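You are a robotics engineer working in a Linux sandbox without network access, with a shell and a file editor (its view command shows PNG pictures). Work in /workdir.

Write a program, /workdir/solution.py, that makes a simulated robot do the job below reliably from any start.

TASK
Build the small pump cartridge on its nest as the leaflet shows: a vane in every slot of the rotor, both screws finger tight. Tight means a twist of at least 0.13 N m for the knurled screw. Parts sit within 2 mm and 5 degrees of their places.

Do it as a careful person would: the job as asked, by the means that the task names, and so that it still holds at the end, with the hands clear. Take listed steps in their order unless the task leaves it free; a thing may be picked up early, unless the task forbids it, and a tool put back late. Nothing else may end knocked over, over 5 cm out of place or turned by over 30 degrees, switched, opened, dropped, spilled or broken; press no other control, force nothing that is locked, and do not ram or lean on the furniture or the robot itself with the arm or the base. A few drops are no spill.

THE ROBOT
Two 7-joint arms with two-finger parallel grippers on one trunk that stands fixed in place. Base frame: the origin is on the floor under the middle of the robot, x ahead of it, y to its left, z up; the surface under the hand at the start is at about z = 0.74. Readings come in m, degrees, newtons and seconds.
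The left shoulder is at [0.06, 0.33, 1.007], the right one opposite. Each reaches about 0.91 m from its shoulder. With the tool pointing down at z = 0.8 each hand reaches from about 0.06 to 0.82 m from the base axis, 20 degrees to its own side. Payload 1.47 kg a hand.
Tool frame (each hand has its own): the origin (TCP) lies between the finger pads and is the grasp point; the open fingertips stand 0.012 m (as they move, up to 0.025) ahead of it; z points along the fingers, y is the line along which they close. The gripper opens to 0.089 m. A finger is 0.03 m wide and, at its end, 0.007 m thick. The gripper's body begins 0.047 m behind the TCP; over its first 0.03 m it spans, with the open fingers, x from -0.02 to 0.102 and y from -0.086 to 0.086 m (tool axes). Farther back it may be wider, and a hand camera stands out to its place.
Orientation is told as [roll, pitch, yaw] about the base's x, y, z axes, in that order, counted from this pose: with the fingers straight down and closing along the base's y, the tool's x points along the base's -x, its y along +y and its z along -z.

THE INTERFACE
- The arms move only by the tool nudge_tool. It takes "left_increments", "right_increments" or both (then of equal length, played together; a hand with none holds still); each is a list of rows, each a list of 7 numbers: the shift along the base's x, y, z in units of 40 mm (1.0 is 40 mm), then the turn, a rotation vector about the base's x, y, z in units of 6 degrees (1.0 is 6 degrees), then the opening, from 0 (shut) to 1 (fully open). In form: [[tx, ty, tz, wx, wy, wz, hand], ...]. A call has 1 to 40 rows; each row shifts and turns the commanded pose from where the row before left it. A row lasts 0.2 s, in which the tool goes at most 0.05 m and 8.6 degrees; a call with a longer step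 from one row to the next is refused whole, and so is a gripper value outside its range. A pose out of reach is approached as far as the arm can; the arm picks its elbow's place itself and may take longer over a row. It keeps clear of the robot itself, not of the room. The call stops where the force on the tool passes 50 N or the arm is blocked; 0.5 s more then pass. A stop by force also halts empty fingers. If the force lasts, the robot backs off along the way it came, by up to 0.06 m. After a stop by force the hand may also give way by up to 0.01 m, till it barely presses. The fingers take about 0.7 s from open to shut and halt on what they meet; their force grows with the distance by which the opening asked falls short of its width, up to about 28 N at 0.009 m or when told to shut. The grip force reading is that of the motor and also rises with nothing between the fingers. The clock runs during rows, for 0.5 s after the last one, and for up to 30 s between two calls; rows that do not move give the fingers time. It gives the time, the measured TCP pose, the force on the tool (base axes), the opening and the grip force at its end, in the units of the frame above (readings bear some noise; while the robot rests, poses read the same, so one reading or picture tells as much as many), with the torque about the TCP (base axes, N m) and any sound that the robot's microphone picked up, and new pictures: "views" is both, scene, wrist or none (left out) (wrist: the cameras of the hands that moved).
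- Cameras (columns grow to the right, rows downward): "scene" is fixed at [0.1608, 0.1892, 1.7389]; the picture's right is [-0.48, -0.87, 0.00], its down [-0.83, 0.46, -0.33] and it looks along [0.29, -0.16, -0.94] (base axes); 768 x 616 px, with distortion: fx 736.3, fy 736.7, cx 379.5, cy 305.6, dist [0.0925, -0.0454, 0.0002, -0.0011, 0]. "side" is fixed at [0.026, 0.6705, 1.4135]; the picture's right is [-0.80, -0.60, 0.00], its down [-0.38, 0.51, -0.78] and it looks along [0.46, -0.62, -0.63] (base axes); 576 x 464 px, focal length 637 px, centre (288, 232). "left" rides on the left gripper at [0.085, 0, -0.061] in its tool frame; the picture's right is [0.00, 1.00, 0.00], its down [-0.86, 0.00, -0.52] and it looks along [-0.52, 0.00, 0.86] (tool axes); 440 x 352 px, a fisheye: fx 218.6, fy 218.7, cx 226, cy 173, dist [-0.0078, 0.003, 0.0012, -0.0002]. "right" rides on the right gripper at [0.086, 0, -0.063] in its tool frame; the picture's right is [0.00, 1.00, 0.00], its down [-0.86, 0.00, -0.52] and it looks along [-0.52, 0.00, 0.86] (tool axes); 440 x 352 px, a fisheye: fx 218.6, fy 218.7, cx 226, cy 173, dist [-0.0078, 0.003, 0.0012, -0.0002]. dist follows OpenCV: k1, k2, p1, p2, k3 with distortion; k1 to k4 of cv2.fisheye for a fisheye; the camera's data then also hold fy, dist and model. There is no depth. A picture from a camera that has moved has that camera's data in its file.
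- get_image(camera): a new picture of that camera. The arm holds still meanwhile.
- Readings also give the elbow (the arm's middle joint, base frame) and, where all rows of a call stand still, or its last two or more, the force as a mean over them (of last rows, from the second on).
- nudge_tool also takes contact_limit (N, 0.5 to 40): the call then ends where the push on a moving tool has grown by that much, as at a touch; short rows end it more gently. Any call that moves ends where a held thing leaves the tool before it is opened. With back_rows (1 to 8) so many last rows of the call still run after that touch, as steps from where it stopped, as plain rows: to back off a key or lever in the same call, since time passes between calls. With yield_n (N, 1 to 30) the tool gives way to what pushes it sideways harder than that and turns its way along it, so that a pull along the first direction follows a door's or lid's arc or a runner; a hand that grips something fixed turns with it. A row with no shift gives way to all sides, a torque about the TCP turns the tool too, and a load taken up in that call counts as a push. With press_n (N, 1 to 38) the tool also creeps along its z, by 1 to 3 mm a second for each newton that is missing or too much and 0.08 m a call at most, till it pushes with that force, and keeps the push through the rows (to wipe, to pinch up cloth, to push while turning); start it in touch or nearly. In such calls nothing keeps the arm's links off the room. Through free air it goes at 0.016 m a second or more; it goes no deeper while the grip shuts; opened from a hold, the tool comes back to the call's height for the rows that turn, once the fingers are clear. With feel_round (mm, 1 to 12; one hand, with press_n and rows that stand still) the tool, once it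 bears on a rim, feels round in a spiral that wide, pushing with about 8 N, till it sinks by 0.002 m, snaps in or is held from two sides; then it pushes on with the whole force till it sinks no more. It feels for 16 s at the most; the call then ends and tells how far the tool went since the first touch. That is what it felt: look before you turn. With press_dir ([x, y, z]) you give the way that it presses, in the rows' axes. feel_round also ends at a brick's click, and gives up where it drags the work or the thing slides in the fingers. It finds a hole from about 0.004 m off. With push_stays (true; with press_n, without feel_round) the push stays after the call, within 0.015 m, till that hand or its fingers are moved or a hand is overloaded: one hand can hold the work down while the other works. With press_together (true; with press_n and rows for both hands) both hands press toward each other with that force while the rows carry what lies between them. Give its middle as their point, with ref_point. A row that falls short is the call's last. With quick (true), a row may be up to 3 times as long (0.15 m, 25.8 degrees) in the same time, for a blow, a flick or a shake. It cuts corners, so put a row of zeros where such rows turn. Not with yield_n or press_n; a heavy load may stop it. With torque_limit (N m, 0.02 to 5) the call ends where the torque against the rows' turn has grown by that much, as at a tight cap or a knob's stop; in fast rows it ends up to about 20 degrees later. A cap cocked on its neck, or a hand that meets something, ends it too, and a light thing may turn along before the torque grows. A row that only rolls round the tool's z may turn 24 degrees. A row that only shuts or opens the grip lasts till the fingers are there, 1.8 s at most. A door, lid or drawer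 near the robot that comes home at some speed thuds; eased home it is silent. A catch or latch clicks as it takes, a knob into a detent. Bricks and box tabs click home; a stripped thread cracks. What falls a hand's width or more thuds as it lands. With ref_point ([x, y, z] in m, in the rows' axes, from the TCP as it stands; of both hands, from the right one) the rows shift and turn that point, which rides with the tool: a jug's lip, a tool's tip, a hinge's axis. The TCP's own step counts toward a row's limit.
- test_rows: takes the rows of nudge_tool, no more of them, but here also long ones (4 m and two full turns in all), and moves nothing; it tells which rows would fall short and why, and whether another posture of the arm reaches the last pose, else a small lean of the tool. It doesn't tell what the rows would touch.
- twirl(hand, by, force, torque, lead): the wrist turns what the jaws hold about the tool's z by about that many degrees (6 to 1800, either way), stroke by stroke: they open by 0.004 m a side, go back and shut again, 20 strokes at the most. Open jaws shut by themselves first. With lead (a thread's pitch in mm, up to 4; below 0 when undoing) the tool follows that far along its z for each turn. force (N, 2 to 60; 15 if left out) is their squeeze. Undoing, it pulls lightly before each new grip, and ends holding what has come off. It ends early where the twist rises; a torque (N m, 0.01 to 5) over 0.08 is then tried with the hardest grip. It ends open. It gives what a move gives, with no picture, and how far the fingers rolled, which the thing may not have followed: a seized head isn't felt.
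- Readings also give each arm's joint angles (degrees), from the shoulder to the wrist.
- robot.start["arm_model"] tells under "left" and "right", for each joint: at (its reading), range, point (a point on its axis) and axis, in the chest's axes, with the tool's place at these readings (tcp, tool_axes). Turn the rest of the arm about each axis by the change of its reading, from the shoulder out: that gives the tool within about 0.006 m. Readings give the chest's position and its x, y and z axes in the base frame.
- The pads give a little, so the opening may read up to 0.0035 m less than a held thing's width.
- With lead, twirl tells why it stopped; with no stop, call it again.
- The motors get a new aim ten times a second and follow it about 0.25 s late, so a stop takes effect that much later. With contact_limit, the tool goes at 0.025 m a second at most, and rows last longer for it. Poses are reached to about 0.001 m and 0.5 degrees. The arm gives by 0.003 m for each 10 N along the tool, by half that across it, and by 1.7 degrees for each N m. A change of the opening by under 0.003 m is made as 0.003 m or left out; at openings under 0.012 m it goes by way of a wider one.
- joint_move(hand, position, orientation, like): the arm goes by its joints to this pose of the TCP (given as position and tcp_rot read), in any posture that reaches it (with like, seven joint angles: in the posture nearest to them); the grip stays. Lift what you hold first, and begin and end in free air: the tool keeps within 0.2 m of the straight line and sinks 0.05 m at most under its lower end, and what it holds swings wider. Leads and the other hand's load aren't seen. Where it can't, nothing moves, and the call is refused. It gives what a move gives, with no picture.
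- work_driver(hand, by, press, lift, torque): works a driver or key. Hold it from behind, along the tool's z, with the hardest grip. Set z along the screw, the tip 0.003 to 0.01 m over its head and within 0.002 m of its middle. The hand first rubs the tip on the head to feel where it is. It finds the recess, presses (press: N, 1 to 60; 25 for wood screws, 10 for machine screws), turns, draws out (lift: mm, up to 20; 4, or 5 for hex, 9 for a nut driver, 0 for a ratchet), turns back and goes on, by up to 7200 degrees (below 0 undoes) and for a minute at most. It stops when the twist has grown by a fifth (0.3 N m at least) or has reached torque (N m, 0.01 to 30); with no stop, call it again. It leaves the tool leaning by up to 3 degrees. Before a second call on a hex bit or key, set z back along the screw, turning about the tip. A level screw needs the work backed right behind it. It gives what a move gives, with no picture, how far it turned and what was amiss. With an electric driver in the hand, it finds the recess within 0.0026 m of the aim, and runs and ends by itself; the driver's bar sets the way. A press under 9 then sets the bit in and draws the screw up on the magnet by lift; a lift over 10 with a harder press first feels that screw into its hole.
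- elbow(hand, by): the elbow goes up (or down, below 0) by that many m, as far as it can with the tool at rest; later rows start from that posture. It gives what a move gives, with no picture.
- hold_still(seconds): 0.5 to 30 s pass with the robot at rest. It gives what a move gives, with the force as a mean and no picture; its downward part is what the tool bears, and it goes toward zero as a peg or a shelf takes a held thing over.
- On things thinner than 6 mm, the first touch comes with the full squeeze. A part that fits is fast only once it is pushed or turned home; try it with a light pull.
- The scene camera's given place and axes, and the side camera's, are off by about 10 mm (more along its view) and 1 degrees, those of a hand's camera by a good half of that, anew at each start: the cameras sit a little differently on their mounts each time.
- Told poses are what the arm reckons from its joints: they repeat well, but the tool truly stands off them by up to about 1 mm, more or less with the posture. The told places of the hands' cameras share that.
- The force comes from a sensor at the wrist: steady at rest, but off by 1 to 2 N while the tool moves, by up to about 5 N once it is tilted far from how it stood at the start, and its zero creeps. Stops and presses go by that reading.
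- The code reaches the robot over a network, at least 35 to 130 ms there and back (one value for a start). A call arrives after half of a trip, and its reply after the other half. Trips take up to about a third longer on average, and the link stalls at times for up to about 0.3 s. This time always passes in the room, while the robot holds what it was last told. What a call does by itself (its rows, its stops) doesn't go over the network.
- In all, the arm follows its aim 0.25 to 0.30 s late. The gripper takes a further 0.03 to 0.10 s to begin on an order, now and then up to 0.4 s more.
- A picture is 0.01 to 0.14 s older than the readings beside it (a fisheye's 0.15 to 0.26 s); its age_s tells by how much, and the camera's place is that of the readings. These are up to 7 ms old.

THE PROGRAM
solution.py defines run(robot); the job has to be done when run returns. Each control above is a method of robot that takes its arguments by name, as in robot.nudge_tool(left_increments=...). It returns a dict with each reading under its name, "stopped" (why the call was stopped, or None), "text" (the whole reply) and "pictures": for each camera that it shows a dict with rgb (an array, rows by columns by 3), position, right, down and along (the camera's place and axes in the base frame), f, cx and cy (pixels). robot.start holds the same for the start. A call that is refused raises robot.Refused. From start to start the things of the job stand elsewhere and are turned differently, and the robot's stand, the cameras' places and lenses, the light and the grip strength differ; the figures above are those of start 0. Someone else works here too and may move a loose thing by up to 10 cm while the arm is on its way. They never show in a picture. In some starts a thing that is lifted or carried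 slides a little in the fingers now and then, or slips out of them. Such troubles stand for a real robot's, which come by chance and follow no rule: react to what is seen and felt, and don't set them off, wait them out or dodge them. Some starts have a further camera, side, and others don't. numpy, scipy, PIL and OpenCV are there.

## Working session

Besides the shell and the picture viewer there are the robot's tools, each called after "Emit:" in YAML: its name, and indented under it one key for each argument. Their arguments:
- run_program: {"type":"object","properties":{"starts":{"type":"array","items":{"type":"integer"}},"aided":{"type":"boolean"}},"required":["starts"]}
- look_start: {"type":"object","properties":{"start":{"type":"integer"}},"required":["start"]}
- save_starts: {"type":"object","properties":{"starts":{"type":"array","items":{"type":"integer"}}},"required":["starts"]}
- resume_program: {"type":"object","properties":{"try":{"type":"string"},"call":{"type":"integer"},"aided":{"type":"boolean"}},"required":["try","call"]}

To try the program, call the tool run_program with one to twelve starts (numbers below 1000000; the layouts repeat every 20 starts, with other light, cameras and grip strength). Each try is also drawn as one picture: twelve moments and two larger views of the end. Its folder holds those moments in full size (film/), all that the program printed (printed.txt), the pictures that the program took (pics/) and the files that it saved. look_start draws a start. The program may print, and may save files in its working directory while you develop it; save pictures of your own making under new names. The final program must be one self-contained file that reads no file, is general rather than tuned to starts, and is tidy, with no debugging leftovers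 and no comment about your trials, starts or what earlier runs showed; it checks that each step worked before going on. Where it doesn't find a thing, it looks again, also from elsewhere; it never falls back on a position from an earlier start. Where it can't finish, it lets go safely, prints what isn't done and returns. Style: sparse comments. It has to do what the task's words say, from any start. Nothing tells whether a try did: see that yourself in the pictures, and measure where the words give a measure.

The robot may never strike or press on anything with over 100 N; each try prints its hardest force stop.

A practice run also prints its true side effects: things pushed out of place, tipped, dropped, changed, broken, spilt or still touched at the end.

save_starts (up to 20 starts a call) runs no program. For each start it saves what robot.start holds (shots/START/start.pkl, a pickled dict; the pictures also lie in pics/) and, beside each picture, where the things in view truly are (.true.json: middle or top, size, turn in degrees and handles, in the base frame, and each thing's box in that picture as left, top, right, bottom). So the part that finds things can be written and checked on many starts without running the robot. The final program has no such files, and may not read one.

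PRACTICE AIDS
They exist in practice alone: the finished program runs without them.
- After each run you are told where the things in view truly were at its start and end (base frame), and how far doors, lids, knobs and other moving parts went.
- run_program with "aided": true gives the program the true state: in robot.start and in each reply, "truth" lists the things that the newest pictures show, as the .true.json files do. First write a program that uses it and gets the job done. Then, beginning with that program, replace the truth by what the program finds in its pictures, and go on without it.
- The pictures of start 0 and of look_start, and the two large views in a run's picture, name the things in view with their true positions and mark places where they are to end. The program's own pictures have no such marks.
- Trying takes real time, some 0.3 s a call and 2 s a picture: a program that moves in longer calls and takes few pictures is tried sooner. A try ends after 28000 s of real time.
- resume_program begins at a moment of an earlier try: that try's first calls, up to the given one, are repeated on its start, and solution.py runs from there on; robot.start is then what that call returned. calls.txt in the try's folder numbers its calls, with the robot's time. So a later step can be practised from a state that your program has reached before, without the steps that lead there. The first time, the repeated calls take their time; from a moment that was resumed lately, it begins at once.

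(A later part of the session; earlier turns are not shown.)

Emit:
run_program:
  starts: [26,27,28,29,30,31,32,33,34,35,36,37]

```text
start 26: the program ran to its end; ended at 1054 s after 415 calls; force stops 0; side effects: none; picture: runs/022_start26/film.png
truly, at the start (base frame, m): outlet plate middle [0.632, 0.243, 0.75], turned -45.0 degrees; small cam ring middle [0.596, 0.382, 0.752], turned 95.0 degrees; slotted rotor middle [0.486, 0.162, 0.752], turned -64.0 degrees; small vane middle [0.434, -0.075, 0.757], turned 1.0 degrees; small vane middle [0.435, -0.109, 0.757], turned 1.0 degrees; small vane middle [0.436, -0.143, 0.757], turned 1.0 degrees; small vane middle [0.436, -0.177, 0.757], turned 1.0 degrees; small vane middle [0.437, -0.211, 0.757], turned 1.0 degrees; small vane middle [0.474, -0.074, 0.757], turned 1.0 degrees; small vane middle [0.475, -0.108, 0.757], turned 1.0 degrees; small vane middle [0.475, -0.142, 0.757], turned 1.0 degrees; small vane middle [0.476, -0.176, 0.757], turned 1.0 degrees; small vane middle [0.477, -0.21, 0.757], turned 1.0 degrees; inlet cover middle [0.643, 0.043, 0.753], turned -135.0 degrees; short dowel middle [0.65, -0.129, 0.771], turned -75.0 degrees; short dowel middle [0.661, -0.168, 0.771], turned -75.0 degrees
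truly, at the end (base frame, m): outlet plate middle [0.55, 0.05, 0.77], turned -91.0 degrees; small cam ring middle [0.55, 0.05, 0.792], turned 89.0 degrees; slotted rotor middle [0.55, 0.05, 0.792], turned -54.0 degrees; small vane middle [0.536, 0.032, 0.792], turned 54.0 degrees; small vane middle [0.55, 0.073, 0.792], turned 90.0 degrees; small vane middle [0.537, 0.068, 0.792], turned -54.0 degrees; small vane middle [0.55, 0.028, 0.792], turned 90.0 degrees; small vane middle [0.563, 0.033, 0.792], turned -54.0 degrees; small vane middle [0.527, 0.043, 0.792], turned 17.0 degrees; small vane middle [0.57, 0.057, 0.792], turned 19.0 degrees; small vane middle [0.529, 0.057, 0.792], turned -18.0 degrees; small vane middle [0.571, 0.043, 0.792], turned -19.0 degrees; small vane middle [0.563, 0.067, 0.792], turned 54.0 degrees; inlet cover middle [0.55, 0.05, 0.817], turned -92.0 degrees; short dowel middle [0.514, 0.051, 0.797], turned -31.0 degrees; short dowel middle [0.585, 0.049, 0.797], turned -95.0 degrees
The cartridge is built and both screws are tight.
 real 1202 cpu 41

start 27: the program ran to its end; ended at 1022 s after 423 calls; force stops 0; side effects: none; picture: runs/022_start27/film.png
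truly, at the start (base frame, m): outlet plate middle [0.604, 0.1, 0.75], turned -120.0 degrees; small cam ring middle [0.445, 0.275, 0.752], turned -139.0 degrees; slotted rotor middle [0.407, -0.061, 0.752], turned 58.0 degrees; small vane middle [0.447, -0.151, 0.757], turned -15.0 degrees; small vane middle [0.438, -0.184, 0.757], turned -15.0 degrees; small vane middle [0.429, -0.217, 0.757], turned -15.0 degrees; small vane middle [0.42, -0.25, 0.757], turned -15.0 degrees; small vane middle [0.412, -0.283, 0.757], turned -15.0 degrees; small vane middle [0.485, -0.162, 0.757], turned -15.0 degrees; small vane middle [0.477, -0.195, 0.757], turned -15.0 degrees; small vane middle [0.468, -0.227, 0.757], turned -15.0 degrees; small vane middle [0.459, -0.26, 0.757], turned -15.0 degrees; small vane middle [0.45, -0.293, 0.757], turned -15.0 degrees; inlet cover middle [0.602, 0.35, 0.753], turned -61.0 degrees; short dowel middle [0.573, -0.206, 0.771], turned -100.0 degrees; short dowel middle [0.566, -0.245, 0.771], turned -100.0 degrees
truly, at the end (base frame, m): outlet plate middle [0.55, 0.0, 0.77], turned -91.0 degrees; small cam ring middle [0.55, 0.0, 0.792], turned -91.0 degrees; slotted rotor middle [0.55, 0.0, 0.792], turned 52.0 degrees; small vane middle [0.536, -0.018, 0.792], turned 51.0 degrees; small vane middle [0.57, -0.008, 0.792], turned -21.0 degrees; small vane middle [0.528, -0.006, 0.792], turned 16.0 degrees; small vane middle [0.53, 0.007, 0.792], turned -20.0 degrees; small vane middle [0.573, 0.006, 0.792], turned 15.0 degrees; small vane middle [0.562, -0.018, 0.792], turned -56.0 degrees; small vane middle [0.538, 0.017, 0.792], turned -56.0 degrees; small vane middle [0.549, -0.022, 0.792], turned 88.0 degrees; small vane middle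 [0.55, 0.022, 0.792], turned 88.0 degrees; small vane middle [0.563, 0.017, 0.792], turned 51.0 degrees; inlet cover middle [0.55, -0.001, 0.817], turned -91.0 degrees; short dowel middle [0.515, 0.001, 0.798], turned -95.0 degrees; short dowel middle [0.586, -0.001, 0.797], turned -98.0 degrees
The cartridge is built and both screws are tight.
 real 1136 cpu 41

start 28: the program ran to its end; ended at 1340 s after 553 calls; force stops 0; side effects: none; picture: runs/022_start28/film.png
truly, at the start (base frame, m): outlet plate middle [0.552, 0.072, 0.75], turned -97.0 degrees; small cam ring middle [0.518, 0.368, 0.752], turned 151.0 degrees; slotted rotor middle [0.586, 0.178, 0.752], turned -12.0 degrees; small vane middle [0.506, -0.062, 0.757], turned -3.0 degrees; small vane middle [0.504, -0.096, 0.757], turned -3.0 degrees; small vane middle [0.502, -0.13, 0.757], turned -3.0 degrees; small vane middle [0.5, -0.164, 0.757], turned -3.0 degrees; small vane middle [0.498, -0.198, 0.757], turned -3.0 degrees; small vane middle [0.546, -0.065, 0.757], turned -3.0 degrees; small vane middle [0.544, -0.099, 0.757], turned -3.0 degrees; small vane middle [0.542, -0.133, 0.757], turned -3.0 degrees; small vane middle [0.54, -0.167, 0.757], turned -3.0 degrees; small vane middle [0.538, -0.2, 0.757], turned -3.0 degrees; inlet cover middle [0.681, 0.404, 0.753], turned 132.0 degrees; short dowel middle [0.661, -0.143, 0.771], turned -61.0 degrees; short dowel middle [0.68, -0.178, 0.771], turned -61.0 degrees
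truly, at the end (base frame, m): outlet plate middle [0.65, 0.05, 0.77], turned -92.0 degrees; small cam ring middle [0.65, 0.05, 0.792], turned 88.0 degrees; slotted rotor middle [0.65, 0.05, 0.792], turned -19.0 degrees; small vane middle [0.637, 0.033, 0.792], turned 53.0 degrees; small vane middle [0.671, 0.042, 0.792], turned -19.0 degrees; small vane middle [0.63, 0.057, 0.792], turned -20.0 degrees; small vane middle [0.671, 0.056, 0.792], turned 17.0 degrees; small vane middle [0.63, 0.043, 0.792], turned 17.0 degrees; small vane middle [0.638, 0.067, 0.792], turned -55.0 degrees; small vane middle [0.662, 0.032, 0.792], turned -55.0 degrees; small vane middle [0.65, 0.028, 0.792], turned 89.0 degrees; small vane middle [0.65, 0.071, 0.792], turned 89.0 degrees; small vane middle [0.663, 0.067, 0.792], turned -128.0 degrees; inlet cover middle [0.65, 0.049, 0.817], turned 88.0 degrees; short dowel middle [0.615, 0.051, 0.797], turned -32.0 degrees; short dowel middle [0.686, 0.048, 0.797], turned -8.0 degrees
The cartridge is built and both screws are tight.
 261    STOP stopped in row 5 (right hand): the held thing left the tool; the commanded pose is now the measur
 261 TROUBLE the vane slipped out of the fingers
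 324    STOP stopped in row 12 (left hand): the held thing left the tool; the commanded pose is now the measur
 324 TROUBLE the vane slipped out of the fingers
 real 1394 cpu 86

start 29: the program ran to its end; ended at 1427 s after 591 calls; force stops 0; side effects: none; picture: runs/022_start29/film.png
truly, at the start (base frame, m): outlet plate middle [0.395, 0.063, 0.75], turned 179.0 degrees; small cam ring middle [0.487, 0.429, 0.752], turned -41.0 degrees; slotted rotor middle [0.477, 0.161, 0.752], turned -159.0 degrees; small vane middle [0.366, -0.127, 0.757], turned 9.0 degrees; small vane middle [0.372, -0.161, 0.757], turned 9.0 degrees; small vane middle [0.377, -0.195, 0.757], turned 9.0 degrees; small vane middle [0.383, -0.228, 0.757], turned 9.0 degrees; small vane middle [0.388, -0.262, 0.757], turned 9.0 degrees; small vane middle [0.406, -0.121, 0.757], turned 9.0 degrees; small vane middle [0.411, -0.154, 0.757], turned 9.0 degrees; small vane middle [0.417, -0.188, 0.757], turned 9.0 degrees; small vane middle [0.422, -0.222, 0.757], turned 9.0 degrees; small vane middle [0.428, -0.255, 0.757], turned 9.0 degrees; inlet cover middle [0.562, 0.274, 0.753], turned -105.0 degrees; short dowel middle [0.509, -0.068, 0.771], turned -71.0 degrees; short dowel middle [0.521, -0.106, 0.771], turned -71.0 degrees
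truly, at the end (base frame, m): outlet plate middle [0.5, 0.05, 0.77], turned -90.0 degrees; small cam ring middle [0.5, 0.05, 0.792], turned -90.0 degrees; slotted rotor middle [0.501, 0.05, 0.792], turned 162.0 degrees; small vane middle [0.488, 0.032, 0.792], turned 55.0 degrees; small vane middle [0.5, 0.027, 0.792], turned 91.0 degrees; small vane middle [0.165, 0.037, 0.051], turned -175.0 degrees; small vane middle [0.513, 0.032, 0.792], turned 127.0 degrees; small vane middle [0.487, 0.068, 0.792], turned 126.0 degrees; small vane middle [0.481, 0.043, 0.792], turned 18.0 degrees; small vane middle [0.521, 0.043, 0.792], turned -18.0 degrees; small vane middle [0.479, 0.057, 0.792], turned -20.0 degrees; small vane middle [0.513, 0.067, 0.792], turned 54.0 degrees; small vane middle [0.5, 0.072, 0.792], turned 90.0 degrees; inlet cover middle [0.562, 0.274, 0.753], turned -105.0 degrees; short dowel middle [0.465, 0.05, 0.798], turned -86.0 degrees; short dowel middle [0.535, 0.049, 0.798], turned -91.0 degrees
Stopped: the vane is nowhere to be seen. Not done: fit the vanes, fit the cover, put in the screws, tighten the screws.
 221    STOP stopped in row 6 (left hand): the held thing left the tool; the commanded pose is now the measure
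 221 TROUBLE the vane slipped out of the fingers
 318 TROUBLE postponed the vane is nowhere to be seen
 344    STOP stopped in row 5 (left hand): the held thing left the tool; the commanded pose is now the measure
 344 TROUBLE the vane slipped out of the fingers
 589 TROUBLE postponed the vane is nowhere to be seen
 589 TROUBLE stopped the vane is nowhere to be seen
 real 1451 cpu 298

start 30: the program ran to its end; ended at 1630 s after 648 calls; force stops 0; side effects: none; picture: runs/022_start30/film.png
truly, at the start (base frame, m): outlet plate middle [0.484, 0.199, 0.75], turned -40.0 degrees; small cam ring middle [0.618, 0.227, 0.752], turned 158.0 degrees; slotted rotor middle [0.52, 0.029, 0.752], turned 64.0 degrees; small vane middle [0.525, -0.098, 0.757], turned 8.0 degrees; small vane middle [0.53, -0.132, 0.757], turned 8.0 degrees; small vane middle [0.534, -0.166, 0.757], turned 8.0 degrees; small vane middle [0.539, -0.199, 0.757], turned 8.0 degrees; small vane middle [0.543, -0.233, 0.757], turned 8.0 degrees; small vane middle [0.565, -0.093, 0.757], turned 8.0 degrees; small vane middle [0.569, -0.127, 0.757], turned 8.0 degrees; small vane middle [0.574, -0.16, 0.757], turned 8.0 degrees; small vane middle [0.578, -0.194, 0.757], turned 8.0 degrees; small vane middle [0.583, -0.228, 0.757], turned 8.0 degrees; inlet cover middle [0.667, 0.398, 0.753], turned 82.0 degrees; short dowel middle [0.649, -0.032, 0.771], turned -61.0 degrees; short dowel middle [0.668, -0.067, 0.771], turned -61.0 degrees
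truly, at the end (base frame, m): outlet plate middle [0.6, 0.1, 0.77], turned -92.0 degrees; small cam ring middle [0.6, 0.099, 0.792], turned 88.0 degrees; slotted rotor middle [0.6, 0.1, 0.792], turned 89.0 degrees; inlet cover middle [0.6, 0.099, 0.817], turned 88.0 degrees; short dowel middle [0.564, 0.1, 0.797], turned -32.0 degrees; short dowel middle [0.635, 0.099, 0.797], turned -5.0 degrees; knurled screw middle [0.576, 0.125, 0.81], turned -94.0 degrees; knurled screw middle [0.624, 0.074, 0.81], turned -90.0 degrees
The cartridge is built and both screws are tight.
 246    STOP stopped in row 14 (left hand): the held thing left the tool; the commanded pose is now the measur
 246 TROUBLE the vane slipped out of the fingers
 310    STOP stopped in row 19 (right hand): the held thing left the tool; the commanded pose is now the measu
 310 TROUBLE the vane slipped out of the fingers
 539    STOP stopped in row 4 (left hand): the held thing left the tool; the commanded pose is now the measure
 539 TROUBLE the cover slipped out of the fingers
 real 1806 cpu 180

start 31: the program ran to its end; ended at 1060 s after 442 calls; force stops 0; side effects: none; picture: runs/022_start31/film.png
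truly, at the start (base frame, m): outlet plate middle [0.434, -0.022, 0.75], turned -144.0 degrees; small cam ring middle [0.511, 0.348, 0.752], turned -6.0 degrees; slotted rotor middle [0.679, 0.255, 0.752], turned 133.0 degrees; small vane middle [0.481, -0.162, 0.757], turned 5.0 degrees; small vane middle [0.485, -0.196, 0.757], turned 5.0 degrees; small vane middle [0.488, -0.23, 0.757], turned 5.0 degrees; small vane middle [0.491, -0.264, 0.757], turned 5.0 degrees; small vane middle [0.494, -0.297, 0.757], turned 5.0 degrees; small vane middle [0.521, -0.158, 0.757], turned 5.0 degrees; small vane middle [0.524, -0.192, 0.757], turned 5.0 degrees; small vane middle [0.528, -0.226, 0.757], turned 5.0 degrees; small vane middle [0.531, -0.26, 0.757], turned 5.0 degrees; small vane middle [0.534, -0.294, 0.757], turned 5.0 degrees; inlet cover middle [0.432, 0.18, 0.753], turned 173.0 degrees; short dowel middle [0.607, -0.109, 0.771], turned -87.0 degrees; short dowel middle [0.608, -0.149, 0.771], turned -87.0 degrees
truly, at the end (base frame, m): outlet plate middle [0.55, 0.0, 0.77], turned -90.0 degrees; small cam ring middle [0.55, 0.0, 0.792], turned -91.0 degrees; slotted rotor middle [0.55, 0.0, 0.792], turned 90.0 degrees; small vane middle [0.563, 0.017, 0.792], turned 54.0 degrees; small vane middle [0.55, 0.022, 0.792], turned 90.0 degrees; small vane middle [0.538, 0.017, 0.792], turned -54.0 degrees; small vane middle [0.55, -0.022, 0.792], turned 90.0 degrees; small vane middle [0.563, -0.017, 0.792], turned -54.0 degrees; small vane middle [0.53, -0.006, 0.792], turned 18.0 degrees; small vane middle [0.57, 0.007, 0.792], turned 19.0 degrees; small vane middle [0.57, -0.006, 0.792], turned -18.0 degrees; small vane middle [0.536, -0.019, 0.792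], turned 54.0 degrees; small vane middle [0.529, 0.007, 0.792], turned -19.0 degrees; inlet cover middle [0.55, 0.0, 0.817], turned 89.0 degrees; short dowel middle [0.514, 0.0, 0.797], turned -91.0 degrees; short dowel middle [0.585, -0.001, 0.797], turned -93.0 degrees
The cartridge is built and both screws are tight.
 real 1142 cpu 41

start 32: the program ran to its end; ended at 1127 s after 441 calls; force stops 0; side effects: none; picture: runs/022_start32/film.png
truly, at the start (base frame, m): outlet plate middle [0.39, 0.141, 0.75], turned -109.0 degrees; small cam ring middle [0.421, 0.379, 0.752], turned -28.0 degrees; slotted rotor middle [0.546, 0.039, 0.752], turned 130.0 degrees; small vane middle [0.324, -0.171, 0.757], turned 26.0 degrees; small vane middle [0.339, -0.202, 0.757], turned 26.0 degrees; small vane middle [0.354, -0.233, 0.757], turned 26.0 degrees; small vane middle [0.369, -0.263, 0.757], turned 26.0 degrees; small vane middle [0.383, -0.294, 0.757], turned 26.0 degrees; small vane middle [0.36, -0.154, 0.757], turned 26.0 degrees; small vane middle [0.375, -0.185, 0.757], turned 26.0 degrees; small vane middle [0.39, -0.215, 0.757], turned 26.0 degrees; small vane middle [0.405, -0.246, 0.757], turned 26.0 degrees; small vane middle [0.419, -0.276, 0.757], turned 26.0 degrees; inlet cover middle [0.555, 0.302, 0.753], turned -52.0 degrees; short dowel middle [0.515, -0.148, 0.771], turned -87.0 degrees; short dowel middle [0.517, -0.188, 0.771], turned -87.0 degrees
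truly, at the end (base frame, m): outlet plate middle [0.45, 0.0, 0.77], turned -90.0 degrees; small cam ring middle [0.45, 0.0, 0.792], turned -91.0 degrees; slotted rotor middle [0.45, 0.0, 0.792], turned 124.0 degrees; small vane middle [0.449, -0.021, 0.792], turned 88.0 degrees; small vane middle [0.463, 0.018, 0.792], turned 52.0 degrees; small vane middle [0.462, -0.017, 0.792], turned 124.0 degrees; small vane middle [0.45, 0.023, 0.792], turned 88.0 degrees; small vane middle [0.438, 0.018, 0.792], turned 124.0 degrees; small vane middle [0.472, 0.007, 0.792], turned 16.0 degrees; small vane middle [0.429, 0.008, 0.792], turned -20.0 degrees; small vane middle [0.429, -0.006, 0.792], turned 17.0 degrees; small vane middle [0.47, -0.007, 0.792], turned -20.0 degrees; small vane middle [0.437, -0.016, 0.792], turned 52.0 degrees; inlet cover middle [0.449, 0.001, 0.817], turned -91.0 degrees; short dowel middle [0.414, 0.0, 0.798], turned -92.0 degrees; short dowel middle [0.485, 0.0, 0.797], turned -91.0 degrees
The cartridge is built and both screws are tight.
 real 1271 cpu 41

start 33: the program ran to its end; ended at 1161 s after 472 calls; force stops 0; side effects: none; picture: runs/022_start33/film.png
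truly, at the start (base frame, m): outlet plate middle [0.445, 0.118, 0.75], turned 126.0 degrees; small cam ring middle [0.416, 0.269, 0.752], turned -20.0 degrees; slotted rotor middle [0.584, 0.05, 0.752], turned -26.0 degrees; small vane middle [0.39, -0.092, 0.757], turned 17.0 degrees; small vane middle [0.4, -0.124, 0.757], turned 17.0 degrees; small vane middle [0.41, -0.157, 0.757], turned 17.0 degrees; small vane middle [0.421, -0.189, 0.757], turned 17.0 degrees; small vane middle [0.431, -0.222, 0.757], turned 17.0 degrees; small vane middle [0.428, -0.08, 0.757], turned 17.0 degrees; small vane middle [0.439, -0.112, 0.757], turned 17.0 degrees; small vane middle [0.449, -0.145, 0.757], turned 17.0 degrees; small vane middle [0.459, -0.177, 0.757], turned 17.0 degrees; small vane middle [0.469, -0.21, 0.757], turned 17.0 degrees; inlet cover middle [0.566, 0.313, 0.753], turned 79.0 degrees; short dowel middle [0.547, -0.155, 0.771], turned -68.0 degrees; short dowel middle [0.562, -0.192, 0.771], turned -68.0 degrees
truly, at the end (base frame, m): outlet plate middle [0.5, 0.0, 0.77], turned 90.0 degrees; small cam ring middle [0.501, 0.0, 0.792], turned -90.0 degrees; slotted rotor middle [0.5, 0.0, 0.792], turned -19.0 degrees; inlet cover middle [0.5, 0.0, 0.817], turned 89.0 degrees; short dowel middle [0.465, 0.0, 0.797], turned -30.0 degrees; short dowel middle [0.536, 0.0, 0.797], turned -3.0 degrees; knurled screw middle [0.476, 0.024, 0.81], turned -96.0 degrees; knurled screw middle [0.525, -0.025, 0.81], turned -93.0 degrees
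The cartridge is built and both screws are tight.
 147    STOP stopped in row 2 (right hand): the held thing left the tool; the commanded pose is now the measur
 173    STOP stopped in row 6 (right hand): the held thing left the tool; the commanded pose is now the measur
 173 TROUBLE the vane slipped out of the fingers
 real 1205 cpu 63

start 34: the program ran to its end; ended at 1155 s after 452 calls; force stops 0; side effects: none; picture: runs/022_start34/film.png
truly, at the start (base frame, m): outlet plate middle [0.729, -0.009, 0.75], turned -14.0 degrees; small cam ring middle [0.653, 0.215, 0.752], turned -75.0 degrees; slotted rotor middle [0.537, -0.064, 0.752], turned 9.0 degrees; small vane middle [0.511, -0.234, 0.757], turned 12.0 degrees; small vane middle [0.519, -0.267, 0.757], turned 12.0 degrees; small vane middle [0.526, -0.3, 0.757], turned 12.0 degrees; small vane middle [0.533, -0.333, 0.757], turned 12.0 degrees; small vane middle [0.541, -0.367, 0.757], turned 12.0 degrees; small vane middle [0.55, -0.225, 0.757], turned 12.0 degrees; small vane middle [0.558, -0.258, 0.757], turned 12.0 degrees; small vane middle [0.565, -0.292, 0.757], turned 12.0 degrees; small vane middle [0.572, -0.325, 0.757], turned 12.0 degrees; small vane middle [0.58, -0.358, 0.757], turned 12.0 degrees; inlet cover middle [0.608, 0.091, 0.753], turned -55.0 degrees; short dowel middle [0.734, -0.184, 0.771], turned -120.0 degrees; short dowel middle [0.713, -0.218, 0.771], turned -120.0 degrees
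truly, at the end (base frame, m): outlet plate middle [0.65, -0.05, 0.77], turned -90.0 degrees; small cam ring middle [0.65, -0.05, 0.792], turned -90.0 degrees; slotted rotor middle [0.65, -0.05, 0.792], turned 17.0 degrees; small vane middle [0.65, -0.029, 0.792], turned 89.0 degrees; small vane middle [0.637, -0.067, 0.792], turned 53.0 degrees; small vane middle [0.65, -0.071, 0.792], turned 89.0 degrees; small vane middle [0.638, -0.033, 0.792], turned 125.0 degrees; small vane middle [0.663, -0.068, 0.792], turned 125.0 degrees; small vane middle [0.67, -0.044, 0.792], turned 17.0 degrees; small vane middle [0.63, -0.057, 0.792], turned 17.0 degrees; small vane middle [0.672, -0.057, 0.792], turned -19.0 degrees; small vane middle [0.63, -0.043, 0.792], turned -19.0 degrees; small vane middle [0.663, -0.033, 0.792], turned 54.0 degrees; inlet cover middle [0.651, -0.05, 0.817], turned -91.0 degrees; short dowel middle [0.686, -0.05, 0.797], turned -92.0 degrees; short dowel middle [0.615, -0.05, 0.797], turned -92.0 degrees
The cartridge is built and both screws are tight.
 185    STOP stopped in row 7 (right hand): the held thing left the tool; the commanded pose is now the measur
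 185 TROUBLE the vane slipped out of the fingers
 real 1266 cpu 50

start 35: the program ran to its end; ended at 1092 s after 464 calls; force stops 0; side effects: none; picture: runs/022_start35/film.png
truly, at the start (base frame, m): outlet plate middle [0.501, 0.145, 0.75], turned 93.0 degrees; small cam ring middle [0.726, 0.446, 0.752], turned -166.0 degrees; slotted rotor middle [0.623, 0.267, 0.752], turned -54.0 degrees; small vane middle [0.536, 0.03, 0.757], turned -7.0 degrees; small vane middle [0.532, -0.003, 0.757], turned -7.0 degrees; small vane middle [0.528, -0.037, 0.757], turned -7.0 degrees; small vane middle [0.523, -0.071, 0.757], turned -7.0 degrees; small vane middle [0.519, -0.105, 0.757], turned -7.0 degrees; small vane middle [0.576, 0.025, 0.757], turned -7.0 degrees; small vane middle [0.572, -0.008, 0.757], turned -7.0 degrees; small vane middle [0.567, -0.042, 0.757], turned -7.0 degrees; small vane middle [0.563, -0.076, 0.757], turned -7.0 degrees; small vane middle [0.559, -0.11, 0.757], turned -7.0 degrees; inlet cover middle [0.739, 0.205, 0.753], turned -61.0 degrees; short dowel middle [0.756, -0.036, 0.771], turned -124.0 degrees; short dowel middle [0.733, -0.069, 0.771], turned -124.0 degrees
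truly, at the end (base frame, m): outlet plate middle [0.65, 0.099, 0.77], turned 89.0 degrees; small cam ring middle [0.65, 0.099, 0.792], turned 89.0 degrees; slotted rotor middle [0.65, 0.1, 0.792], turned -55.0 degrees; small vane middle [0.637, 0.082, 0.792], turned 52.0 degrees; small vane middle [0.671, 0.092, 0.792], turned -19.0 degrees; small vane middle [0.63, 0.106, 0.792], turned -20.0 degrees; small vane middle [0.629, 0.093, 0.792], turned 16.0 degrees; small vane middle [0.67, 0.105, 0.792], turned 17.0 degrees; small vane middle [0.662, 0.082, 0.792], turned -56.0 degrees; small vane middle [0.638, 0.117, 0.792], turned -56.0 degrees; small vane middle [0.649, 0.078, 0.792], turned 88.0 degrees; small vane middle [0.65, 0.121, 0.792], turned 88.0 degrees; small vane middle [0.663, 0.116, 0.792], turned 52.0 degrees; inlet cover middle [0.65, 0.099, 0.817], turned -91.0 degrees; short dowel middle [0.615, 0.1, 0.797], turned -91.0 degrees; short dowel middle [0.686, 0.099, 0.797], turned -156.0 degrees
The cartridge is built and both screws are tight.
 real 1234 cpu 41

start 36: the program ran to its end; ended at 1018 s after 422 calls; force stops 0; side effects: none; picture: runs/022_start36/film.png
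truly, at the start (base frame, m): outlet plate middle [0.436, 0.164, 0.75], turned 51.0 degrees; small cam ring middle [0.45, 0.049, 0.752], turned 2.0 degrees; slotted rotor middle [0.424, 0.274, 0.752], turned -84.0 degrees; small vane middle [0.484, -0.054, 0.757], turned -4.0 degrees; small vane middle [0.482, -0.088, 0.757], turned -4.0 degrees; small vane middle [0.48, -0.122, 0.757], turned -4.0 degrees; small vane middle [0.477, -0.156, 0.757], turned -4.0 degrees; small vane middle [0.475, -0.19, 0.757], turned -4.0 degrees; small vane middle [0.524, -0.057, 0.757], turned -4.0 degrees; small vane middle [0.522, -0.091, 0.757], turned -4.0 degrees; small vane middle [0.519, -0.125, 0.757], turned -4.0 degrees; small vane middle [0.517, -0.159, 0.757], turned -4.0 degrees; small vane middle [0.515, -0.193, 0.757], turned -4.0 degrees; inlet cover middle [0.587, 0.246, 0.753], turned -90.0 degrees; short dowel middle [0.653, -0.105, 0.771], turned -82.0 degrees; short dowel middle [0.659, -0.144, 0.771], turned -82.0 degrees
truly, at the end (base frame, m): outlet plate middle [0.55, 0.05, 0.77], turned 89.0 degrees; small cam ring middle [0.55, 0.05, 0.792], turned -91.0 degrees; slotted rotor middle [0.55, 0.05, 0.792], turned -91.0 degrees; small vane middle [0.563, 0.067, 0.792], turned 53.0 degrees; small vane middle [0.53, 0.057, 0.792], turned -19.0 degrees; small vane middle [0.571, 0.056, 0.792], turned 18.0 degrees; small vane middle [0.571, 0.042, 0.792], turned -19.0 degrees; small vane middle [0.53, 0.044, 0.792], turned 17.0 degrees; small vane middle [0.562, 0.032, 0.792], turned -55.0 degrees; small vane middle [0.55, 0.028, 0.792], turned 89.0 degrees; small vane middle [0.538, 0.068, 0.792], turned -55.0 degrees; small vane middle [0.537, 0.033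, 0.792], turned 52.0 degrees; small vane middle [0.551, 0.071, 0.792], turned 89.0 degrees; inlet cover middle [0.55, 0.05, 0.817], turned -92.0 degrees; short dowel middle [0.515, 0.051, 0.797], turned -91.0 degrees; short dowel middle [0.586, 0.05, 0.797], turned -92.0 degrees
The cartridge is built and both screws are tight.
 real 1129 cpu 41

start 37: the program ran to its end; ended at 899 s after 268 calls; force stops 0; side effects: none; picture: runs/022_start37/film.png
truly, at the start (base frame, m): outlet plate middle [0.592, 0.197, 0.75], turned -92.0 degrees; small cam ring middle [0.431, 0.191, 0.752], turned -119.0 degrees; slotted rotor middle [0.656, 0.068, 0.752], turned 57.0 degrees; small vane middle [0.462, -0.042, 0.757], turned -12.0 degrees; small vane middle [0.455, -0.076, 0.757], turned -12.0 degrees; small vane middle [0.448, -0.109, 0.757], turned -12.0 degrees; small vane middle [0.441, -0.142, 0.757], turned -12.0 degrees; small vane middle [0.433, -0.175, 0.757], turned -12.0 degrees; small vane middle [0.501, -0.051, 0.757], turned -12.0 degrees; small vane middle [0.494, -0.084, 0.757], turned -12.0 degrees; small vane middle [0.487, -0.117, 0.757], turned -12.0 degrees; small vane middle [0.48, -0.15, 0.757], turned -12.0 degrees; small vane middle [0.472, -0.184, 0.757], turned -12.0 degrees; inlet cover middle [0.554, 0.38, 0.753], turned 161.0 degrees; short dowel middle [0.593, -0.091, 0.771], turned -101.0 degrees; short dowel middle [0.585, -0.13, 0.771], turned -101.0 degrees
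truly, at the end (base frame, m): outlet plate middle [0.592, 0.197, 0.75], turned -92.0 degrees; small cam ring middle [0.431, 0.191, 0.752], turned -119.0 degrees; slotted rotor middle [0.656, 0.068, 0.752], turned 57.0 degrees; small vane middle [0.462, -0.042, 0.757], turned -12.0 degrees; small vane middle [0.455, -0.076, 0.757], turned -12.0 degrees; small vane middle [0.448, -0.109, 0.757], turned -12.0 degrees; small vane middle [0.441, -0.142, 0.757], turned -12.0 degrees; small vane middle [0.433, -0.175, 0.757], turned -12.0 degrees; small vane middle [0.501, -0.051, 0.757], turned -12.0 degrees; small vane middle [0.494, -0.084, 0.757], turned -12.0 degrees; small vane middle [0.487, -0.117, 0.757], turned -12.0 degrees; small vane middle [0.48, -0.15, 0.757], turned -12.0 degrees; small vane middle [0.472, -0.184, 0.757], turned -12.0 degrees; inlet cover middle [0.545, 0.384, 0.753], turned 150.0 degrees; short dowel middle [0.593, -0.091, 0.771], turned -101.0 degrees; short dowel middle [0.585, -0.13, 0.771], turned -101.0 degrees
Stopped: no hand can bring the plate to its place. Not done: fit the port plate, fit the dowels, fit the ring, fit the rotor, fit the vanes, fit the cover, put in the screws, tighten the screws.
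  43 TROUBLE the plate is not to be seen
  67 TROUBLE the plate is not to be seen
  91 TROUBLE the plate is not to be seen
 125 TROUBLE the plate is not to be seen
 207 TROUBLE the plate is not to be seen
 234 TROUBLE the plate is not to be seen
 266 TROUBLE stopped no hand can bring the plate to its place
 real 992 cpu 401
```

```bash
cd /workdir; head -60 runs/022_start37/log.txt | cut -c1-260; ls runs/022_start37/pics | head; echo; grep -n -B12 -A12 "TROUBLE the vane slipped" runs/022_start29/log.txt | cut -c1-250
```

```text
   1 swing left [-56. -26.  -1. 136.  -0.  69. -56.] 0.3
   2 swing right [-56. -25.  -1. 136.  -0.  70. -56.] 0.7
   3 pin tray ends 134.49886 53.016945
   3 [('nest', 0.66, [551.0, 83.0], 90), ('plate', 0.8, [554.0, 361.0], 162), ('ring', 0.74, [431.0, 172.0], 61), ('rotor', 0.67, [658.0, 52.0], 24), ('cover', 0.56, [591.0, 180.0], 88), ('vane tray', 0.98, [470.0, -132.0], 168), ('pin tray', 0.92, [585.0, -16
   4 swing right [39. 29.  1. 83. -1. 67.  1.] 1.1
  18 mount [-4.26  3.45 -5.11 -1.03  0.05  0.58] nest [550.16  99.69  89.94] 0.83 [0.1  0.12 0.14 0.03 0.01 0.02]
  20 swing right [-56. -25.  -1. 136.  -0.  69. -56.] 1.3
  21 swing left [ 24.  10.   1. 111.  -0.  59.  -0.] 1.2
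  35 mount [-1.07  2.03  3.71  0.03 -0.22 -0.12] nest [550.09  99.77  89.92] 0.84 [0.07 0.09 0.14 0.02 0.02 0.02]
  35 # advance plate t None
  35 plan plate ('left', 5.0, 'w', 83, 'lean', 0, 0, 'room', 20.0, 8.7, 'wind', 97, 55, 'nest', [550.0, 100.0])
  37 locate plate [0.3, 0.16, 0.13] [0.28, 0.1, 0.11] [-1.83  7.11 -1.26]
  39 locate plate [0.51, 0.17, 0.14] [0.38, 0.21, 0.15] [-0.27 -1.2  -1.73]
  41 locate plate [0.41, 0.15, 0.13] [0.37, 0.16, 0.15] [-0.62 -2.24  0.32]
  43 locate plate [0.48, 0.18, 0.17] [0.4, 0.15, 0.16] [-0.46 -0.98  0.63]
  43 TROUBLE the plate is not to be seen
  43 # hunt plate t None
  51 look_for [553.29 378.17] [(0.29, [552.0, 380.0, 8.0], 8, False), (0.24, [554.0, 383.0, 13.0], 11, False), (0.24, [554.0, 377.0, 14.0], 15, False)]
  59 look_for [543.69 438.17] [(0.68, [554.0, 380.0, 1.0], 0, False), (0.32, [554.0, 378.0, 11.0], 16, False), (0.27, [557.0, 383.0, 11.0], 6, False)]
  59 found []
  59 # advance plate t None
  59 plan plate ('left', 30.6, 'w', 83, 'lean', 12, 12, 'room', 3.0, 4.3, 'wind', 166, 125, 'nest', [550.0, 100.0])
  61 locate plate [0.27, 0.17, 0.15] [0.19, 0.11, 0.12] [-9.61  3.59  5.39]
  63 locate plate [0.5, 0.15, 0.14] [0.38, 0.18, 0.11] [ 0.13  0.91 -0.19]
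  65 locate plate [0.4, 0.14, 0.13] [0.42, 0.17, 0.16] [ 0.41 -0.36  1.89]
  67 locate plate [0.48, 0.19, 0.15] [0.4, 0.15, 0.17] [0.1  1.08 2.31]
  67 TROUBLE the plate is not to be seen
  67 # hunt plate t None
  75 look_for [554.36 379.94] [(np.float64(0.27), [554.0, 383.0, 11.0], 11, False), (np.float64(0.25), [554.0, 380.0, 8.0], 2, False), (np.float64(0.25), [554.0, 377.0, 14.0], 15, False)]
  83 look_for [543.69 438.17] [(np.float64(0.65), [554.0, 380.0, 1.0], 0, False), (np.float64(0.31), [554.0, 378.0, 12.0], 16, False), (np.float64(0.26), [554.0, 384.0, 11.0], 0, False)]
  83 found []
  83 # advance plate t None
  83 plan plate ('left', 30.8, 'w', 83, 'lean', 12, 12, 'room', 3.0, 4.3, 'wind', 156, 115, 'nest', [550.0, 100.0])
  85 locate plate [0.31, 0.16, 0.15] [0.14, 0.15, 0.08] [-24.21  24.71 -47.58]
  87 locate plate [0.49, 0.16, 0.14] [0.38, 0.16, 0.17] [ 0.4   0.62 -1.81]
  89 locate plate [0.41, 0.14, 0.13] [0.38, 0.17, 0.15] [-2.89 -0.1  -2.97]
  91 locate plate [0.5, 0.18, 0.15] [0.42, 0.15, 0.15] [-0.33  1.06  2.28]
  91 TROUBLE the plate is not to be seen
  91 # hunt plate t None
  99 look_for [554.25 379.99] [(np.float64(0.32), [554.0, 380.0, 4.0], 1, False), (np.float64(0.24), [554.0, 383.0, 12.0], 11, False), (np.float64(0.23), [554.0, 378.0, 14.0], 15, False)]
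 109 look_for [554.19 379.69] [(np.float64(0.38), [553.0, 379.0, 7.0], 9, False), (np.float64(0.37), [554.0, 379.0, 4.0], 3, False), (np.float64(0.27), [552.0, 383.0, 12.0], 7, False)]
 117 look_for [543.69 438.17] [(np.float64(0.61), [554.0, 380.0, 1.0], 0, False), (np.float64(0.33), [554.0, 378.0, 11.0], 15, False), (np.float64(0.27), [554.0, 384.0, 11.0], 0, False)]
 117 found []
 117 # advance plate t None
 117 plan plate ('left', 36.0, 'w', 83, 'lean', 12, 12, 'room', 2.1, 4.3, 'wind', 126, 85, 'nest', [550.0, 100.0])
 119 locate plate [0.28, 0.13, 0.12] [0.24, 0.11, 0.11] [-11.89   9.17  51.47]
 121 locate plate [0.48, 0.16, 0.14] [0.41, 0.2, 0.12] [ 0.56  0.53 -1.96]
 123 locate plate [0.41, 0.15, 0.13] [0.41, 0.19, 0.13] [ 0.12 -0.58  1.59]
 125 locate plate [0.48, 0.2, 0.16] [0.4, 0.13, 0.14] [0.21 1.19 1.46]
 125 TROUBLE the plate is not to be seen
 125 # hunt plate t None
 133 look_for [554.33 379.97] [(np.float64(0.28), [555.0, 380.0, 7.0], 1, False), (np.float64(0.24), [555.0, 382.0, 14.0], 16, False), (np.float64(0.24), [554.0, 378.0, 14.0], 15, False)]
 141 look_for [543.69 438.17] [(np.float64(0.57), [554.0, 380.0, 1.0], 0, False), (np.float64(0.34), [554.0, 378.0, 11.0], 15, False), (np.float64(0.28), [556.0, 382.0, 13.0], 15, False)]
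 151 look_for [554.18 380.01] [(np.float64(0.43), [554.0, 381.0, 4.0], 3, False), (np.float64(0.36), [553.0, 379.0, 8.0], 10, False), (np.float64(0.26), [554.0, 380.0, 11.0], 0, False)]
 151 found []
 151 # advance plate t None
 151 plan plate ('left', 8.8, 'w', 83, 'lean', 3, 0, 'room', 5.4, 20.0, 'wind', 124, 114, None, [544.0, 383.0])
 153 spot 0.2 -0.6 [ 0.51 -0.22 -0.  ]
 156 grip 83.6 [ 0.  -0.9 -0.4] [ 0.51  0.05  0.64 -0.07  0.17 -0.1 ]
 158 held plate 0.59 [ 0.    0.5  -3.93 -0.08  2.48  1.73] y 0.48
000_left.json
000_left.png
000_right.json
000_right.png
000_scene.json
000_scene.png
000_side.json
000_side.png
004_scene.json
004_scene.png

115- 207 measure rotor 0.61 [ 1.1   0.28 -0.49] [  -1.19   -0.79 -108.18]
116- 207 measure ring 0.56 [ 0.2  -0.43  0.09] [-0.17 -0.25 -0.41]
117- 209 over [ 0.34 -0.03 26.    0.43] [ 0.  -0.1  0. ]
118- 211 down 1 [ 0.41 -0.45 14.5   0.43] [-0.2  0.2  0.1]
119- 211 seated [ 0.77 -0.45 14.5   0.43] [-0.2  0.2  0.1]
120- 214 truth []
121- 214 # advance vane t 425.7
122- 214 plan vane ('left', 10.7, 'w', 4, 'lean', 0, 0, 'room', 7.3, 5.2, 'wind', 69, 124, 'rotor', [501.0, 27.0])
123- 216 measure vane tray 0.99 [ 0.13 -0.14  0.2 ] 
124- 216 measure vane 0.86 [-0.42  0.47  0.11] 
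125- 219 grip 3.5 [-0.1  0.   0.2] [ 0.39  0.5  -0.32  0.1  -0.1   0.03]
126- 221    STOP stopped in row 6 (left hand): the held thing left the tool; the commanded pose is now the measured one
127: 221 TROUBLE the vane slipped out of the fingers
128- 222 # hunt vane t 443.5
129- 230 locate vane tray [0.96] [0.99, 0.99] [-0.25  0.52 -0.34]
130- 230 locate pin tray [0.63] [0.63, 0.95] [-0.23 -0.31  0.25]
131- 230 look_for [ 382.98 -184.37] [(0.28, [304.0, -65.0, 12.0], 0, False), (0.27, [304.0, -65.0, 12.0], 0, False), (0.26, [304.0, -65.0, 12.0], 2, False)]
132- 238 locate vane tray [0.89] [1.0, 1.0] [-0.17 -0.13  0.04]
133- 238 locate pin tray [0.45] [0.1, 0.95] [-0.06 -0.15 -0.3 ]
134- 238 look_for [ 393.31 -256.06] [(0.28, [305.0, -162.0, 12.0], 0, False), (0.28, [384.0, -227.0, 24.0], 14, False), (0.25, [305.0, -162.0, 12.0], 1, False)]
135- 246 locate vane tray [0.49] [0.98, 0.97] [ 0.51  0.22 -0.04]
136- 246 locate pin tray [0.25] [0.1, 0.98] [0.16 0.62 0.14]
137- 246 look_for [393.31 -68.56] [(0.3, [304.0, 39.0, 12.0], 0, False), (0.27, [493.0, 33.0, 66.0], 95, False), (0.27, [304.0, 40.0, 12.0], 0, False)]
138- 248 swing left [-56. -25.  -1. 136.  -0.  69. -56.] 0.9
139- 249 swing right [ 10.  10.  -0. 111.   0.  59. 136.] 0.2
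--
163- 327 measure rotor 0.76 [-1.03 -0.37 -0.27] [  -1.22    0.31 -108.45]
164- 327 measure ring 0.65 [-0.1   0.31 -0.22] [-0.27  0.06 -0.62]
165- 332 over [-0.18  0.3  25.8   0.1 ] [ 0.  -0.1 -0.2]
166- 334 down 0 [ 0.02 -0.1  14.7   0.2 ] [ 0.2 -0.1 -0.1]
167- 334 seated [-0.4 -0.1 14.7  0.2] [ 0.2 -0.1 -0.1]
168- 337 truth []
169- 337 # advance vane t 791.8
170- 337 plan vane ('left', 12.0, 'w', 4, 'lean', 0, 0, 'room', 7.3, 5.2, 'wind', 66, 89, 'rotor', [488.0, 32.0])
171- 339 measure vane tray 0.98 [ 0.62 -0.18  0.11] 
172- 339 measure vane 0.64 [0.02 0.13 0.01] 
173- 342 grip 3.5 [ 0.2 -0.1  0.2] [-0.39 -0.18 -0.12  0.   -0.1   0.08]
174- 344    STOP stopped in row 5 (left hand): the held thing left the tool; the commanded pose is now the measured one
175: 344 TROUBLE the vane slipped out of the fingers
176- 345 # hunt vane t 807.9
177- 353 locate vane tray [0.9] [1.0, 1.0] [-0.47  0.09 -0.14]
178- 353 locate pin tray [0.23] [0.09, 0.96] [-0.34  0.84  0.22]
179- 353 look_for [ 370.64 -123.49] [(0.7, [367.0, -128.0, 17.0], 0, True), (0.4, [367.0, -129.0, 23.0], 2, False), (0.38, [367.0, -128.0, 25.0], 0, False)]
180- 353 found []
181- 353 # advance vane t None
182- 353 plan vane ('left', 12.0, 'w', 4, 'lean', 0, 0, 'room', 7.3, 5.2, 'wind', 65, 89, 'rotor', [488.0, 32.0])
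183- 356 measure vane tray 0.99 [ 0.22  0.06 -0.02] 
184- 356 measure vane 0.91 [-0.52 -0.46  0.2 ] 
185- 359 grip 3.5 [ 0.1  0.1 -0.1] [ 0.19  0.12  0.38 -0.2  -0.1   0.14]
186- 362 measure rotor 0.93 [0.03 0.86 0.1 ] [  -0.41    0.   -108.36]
187- 362 measure ring 0.73 [ 0.16 -0.24  0.21] [-0.12 -0.18 -0.41]
```

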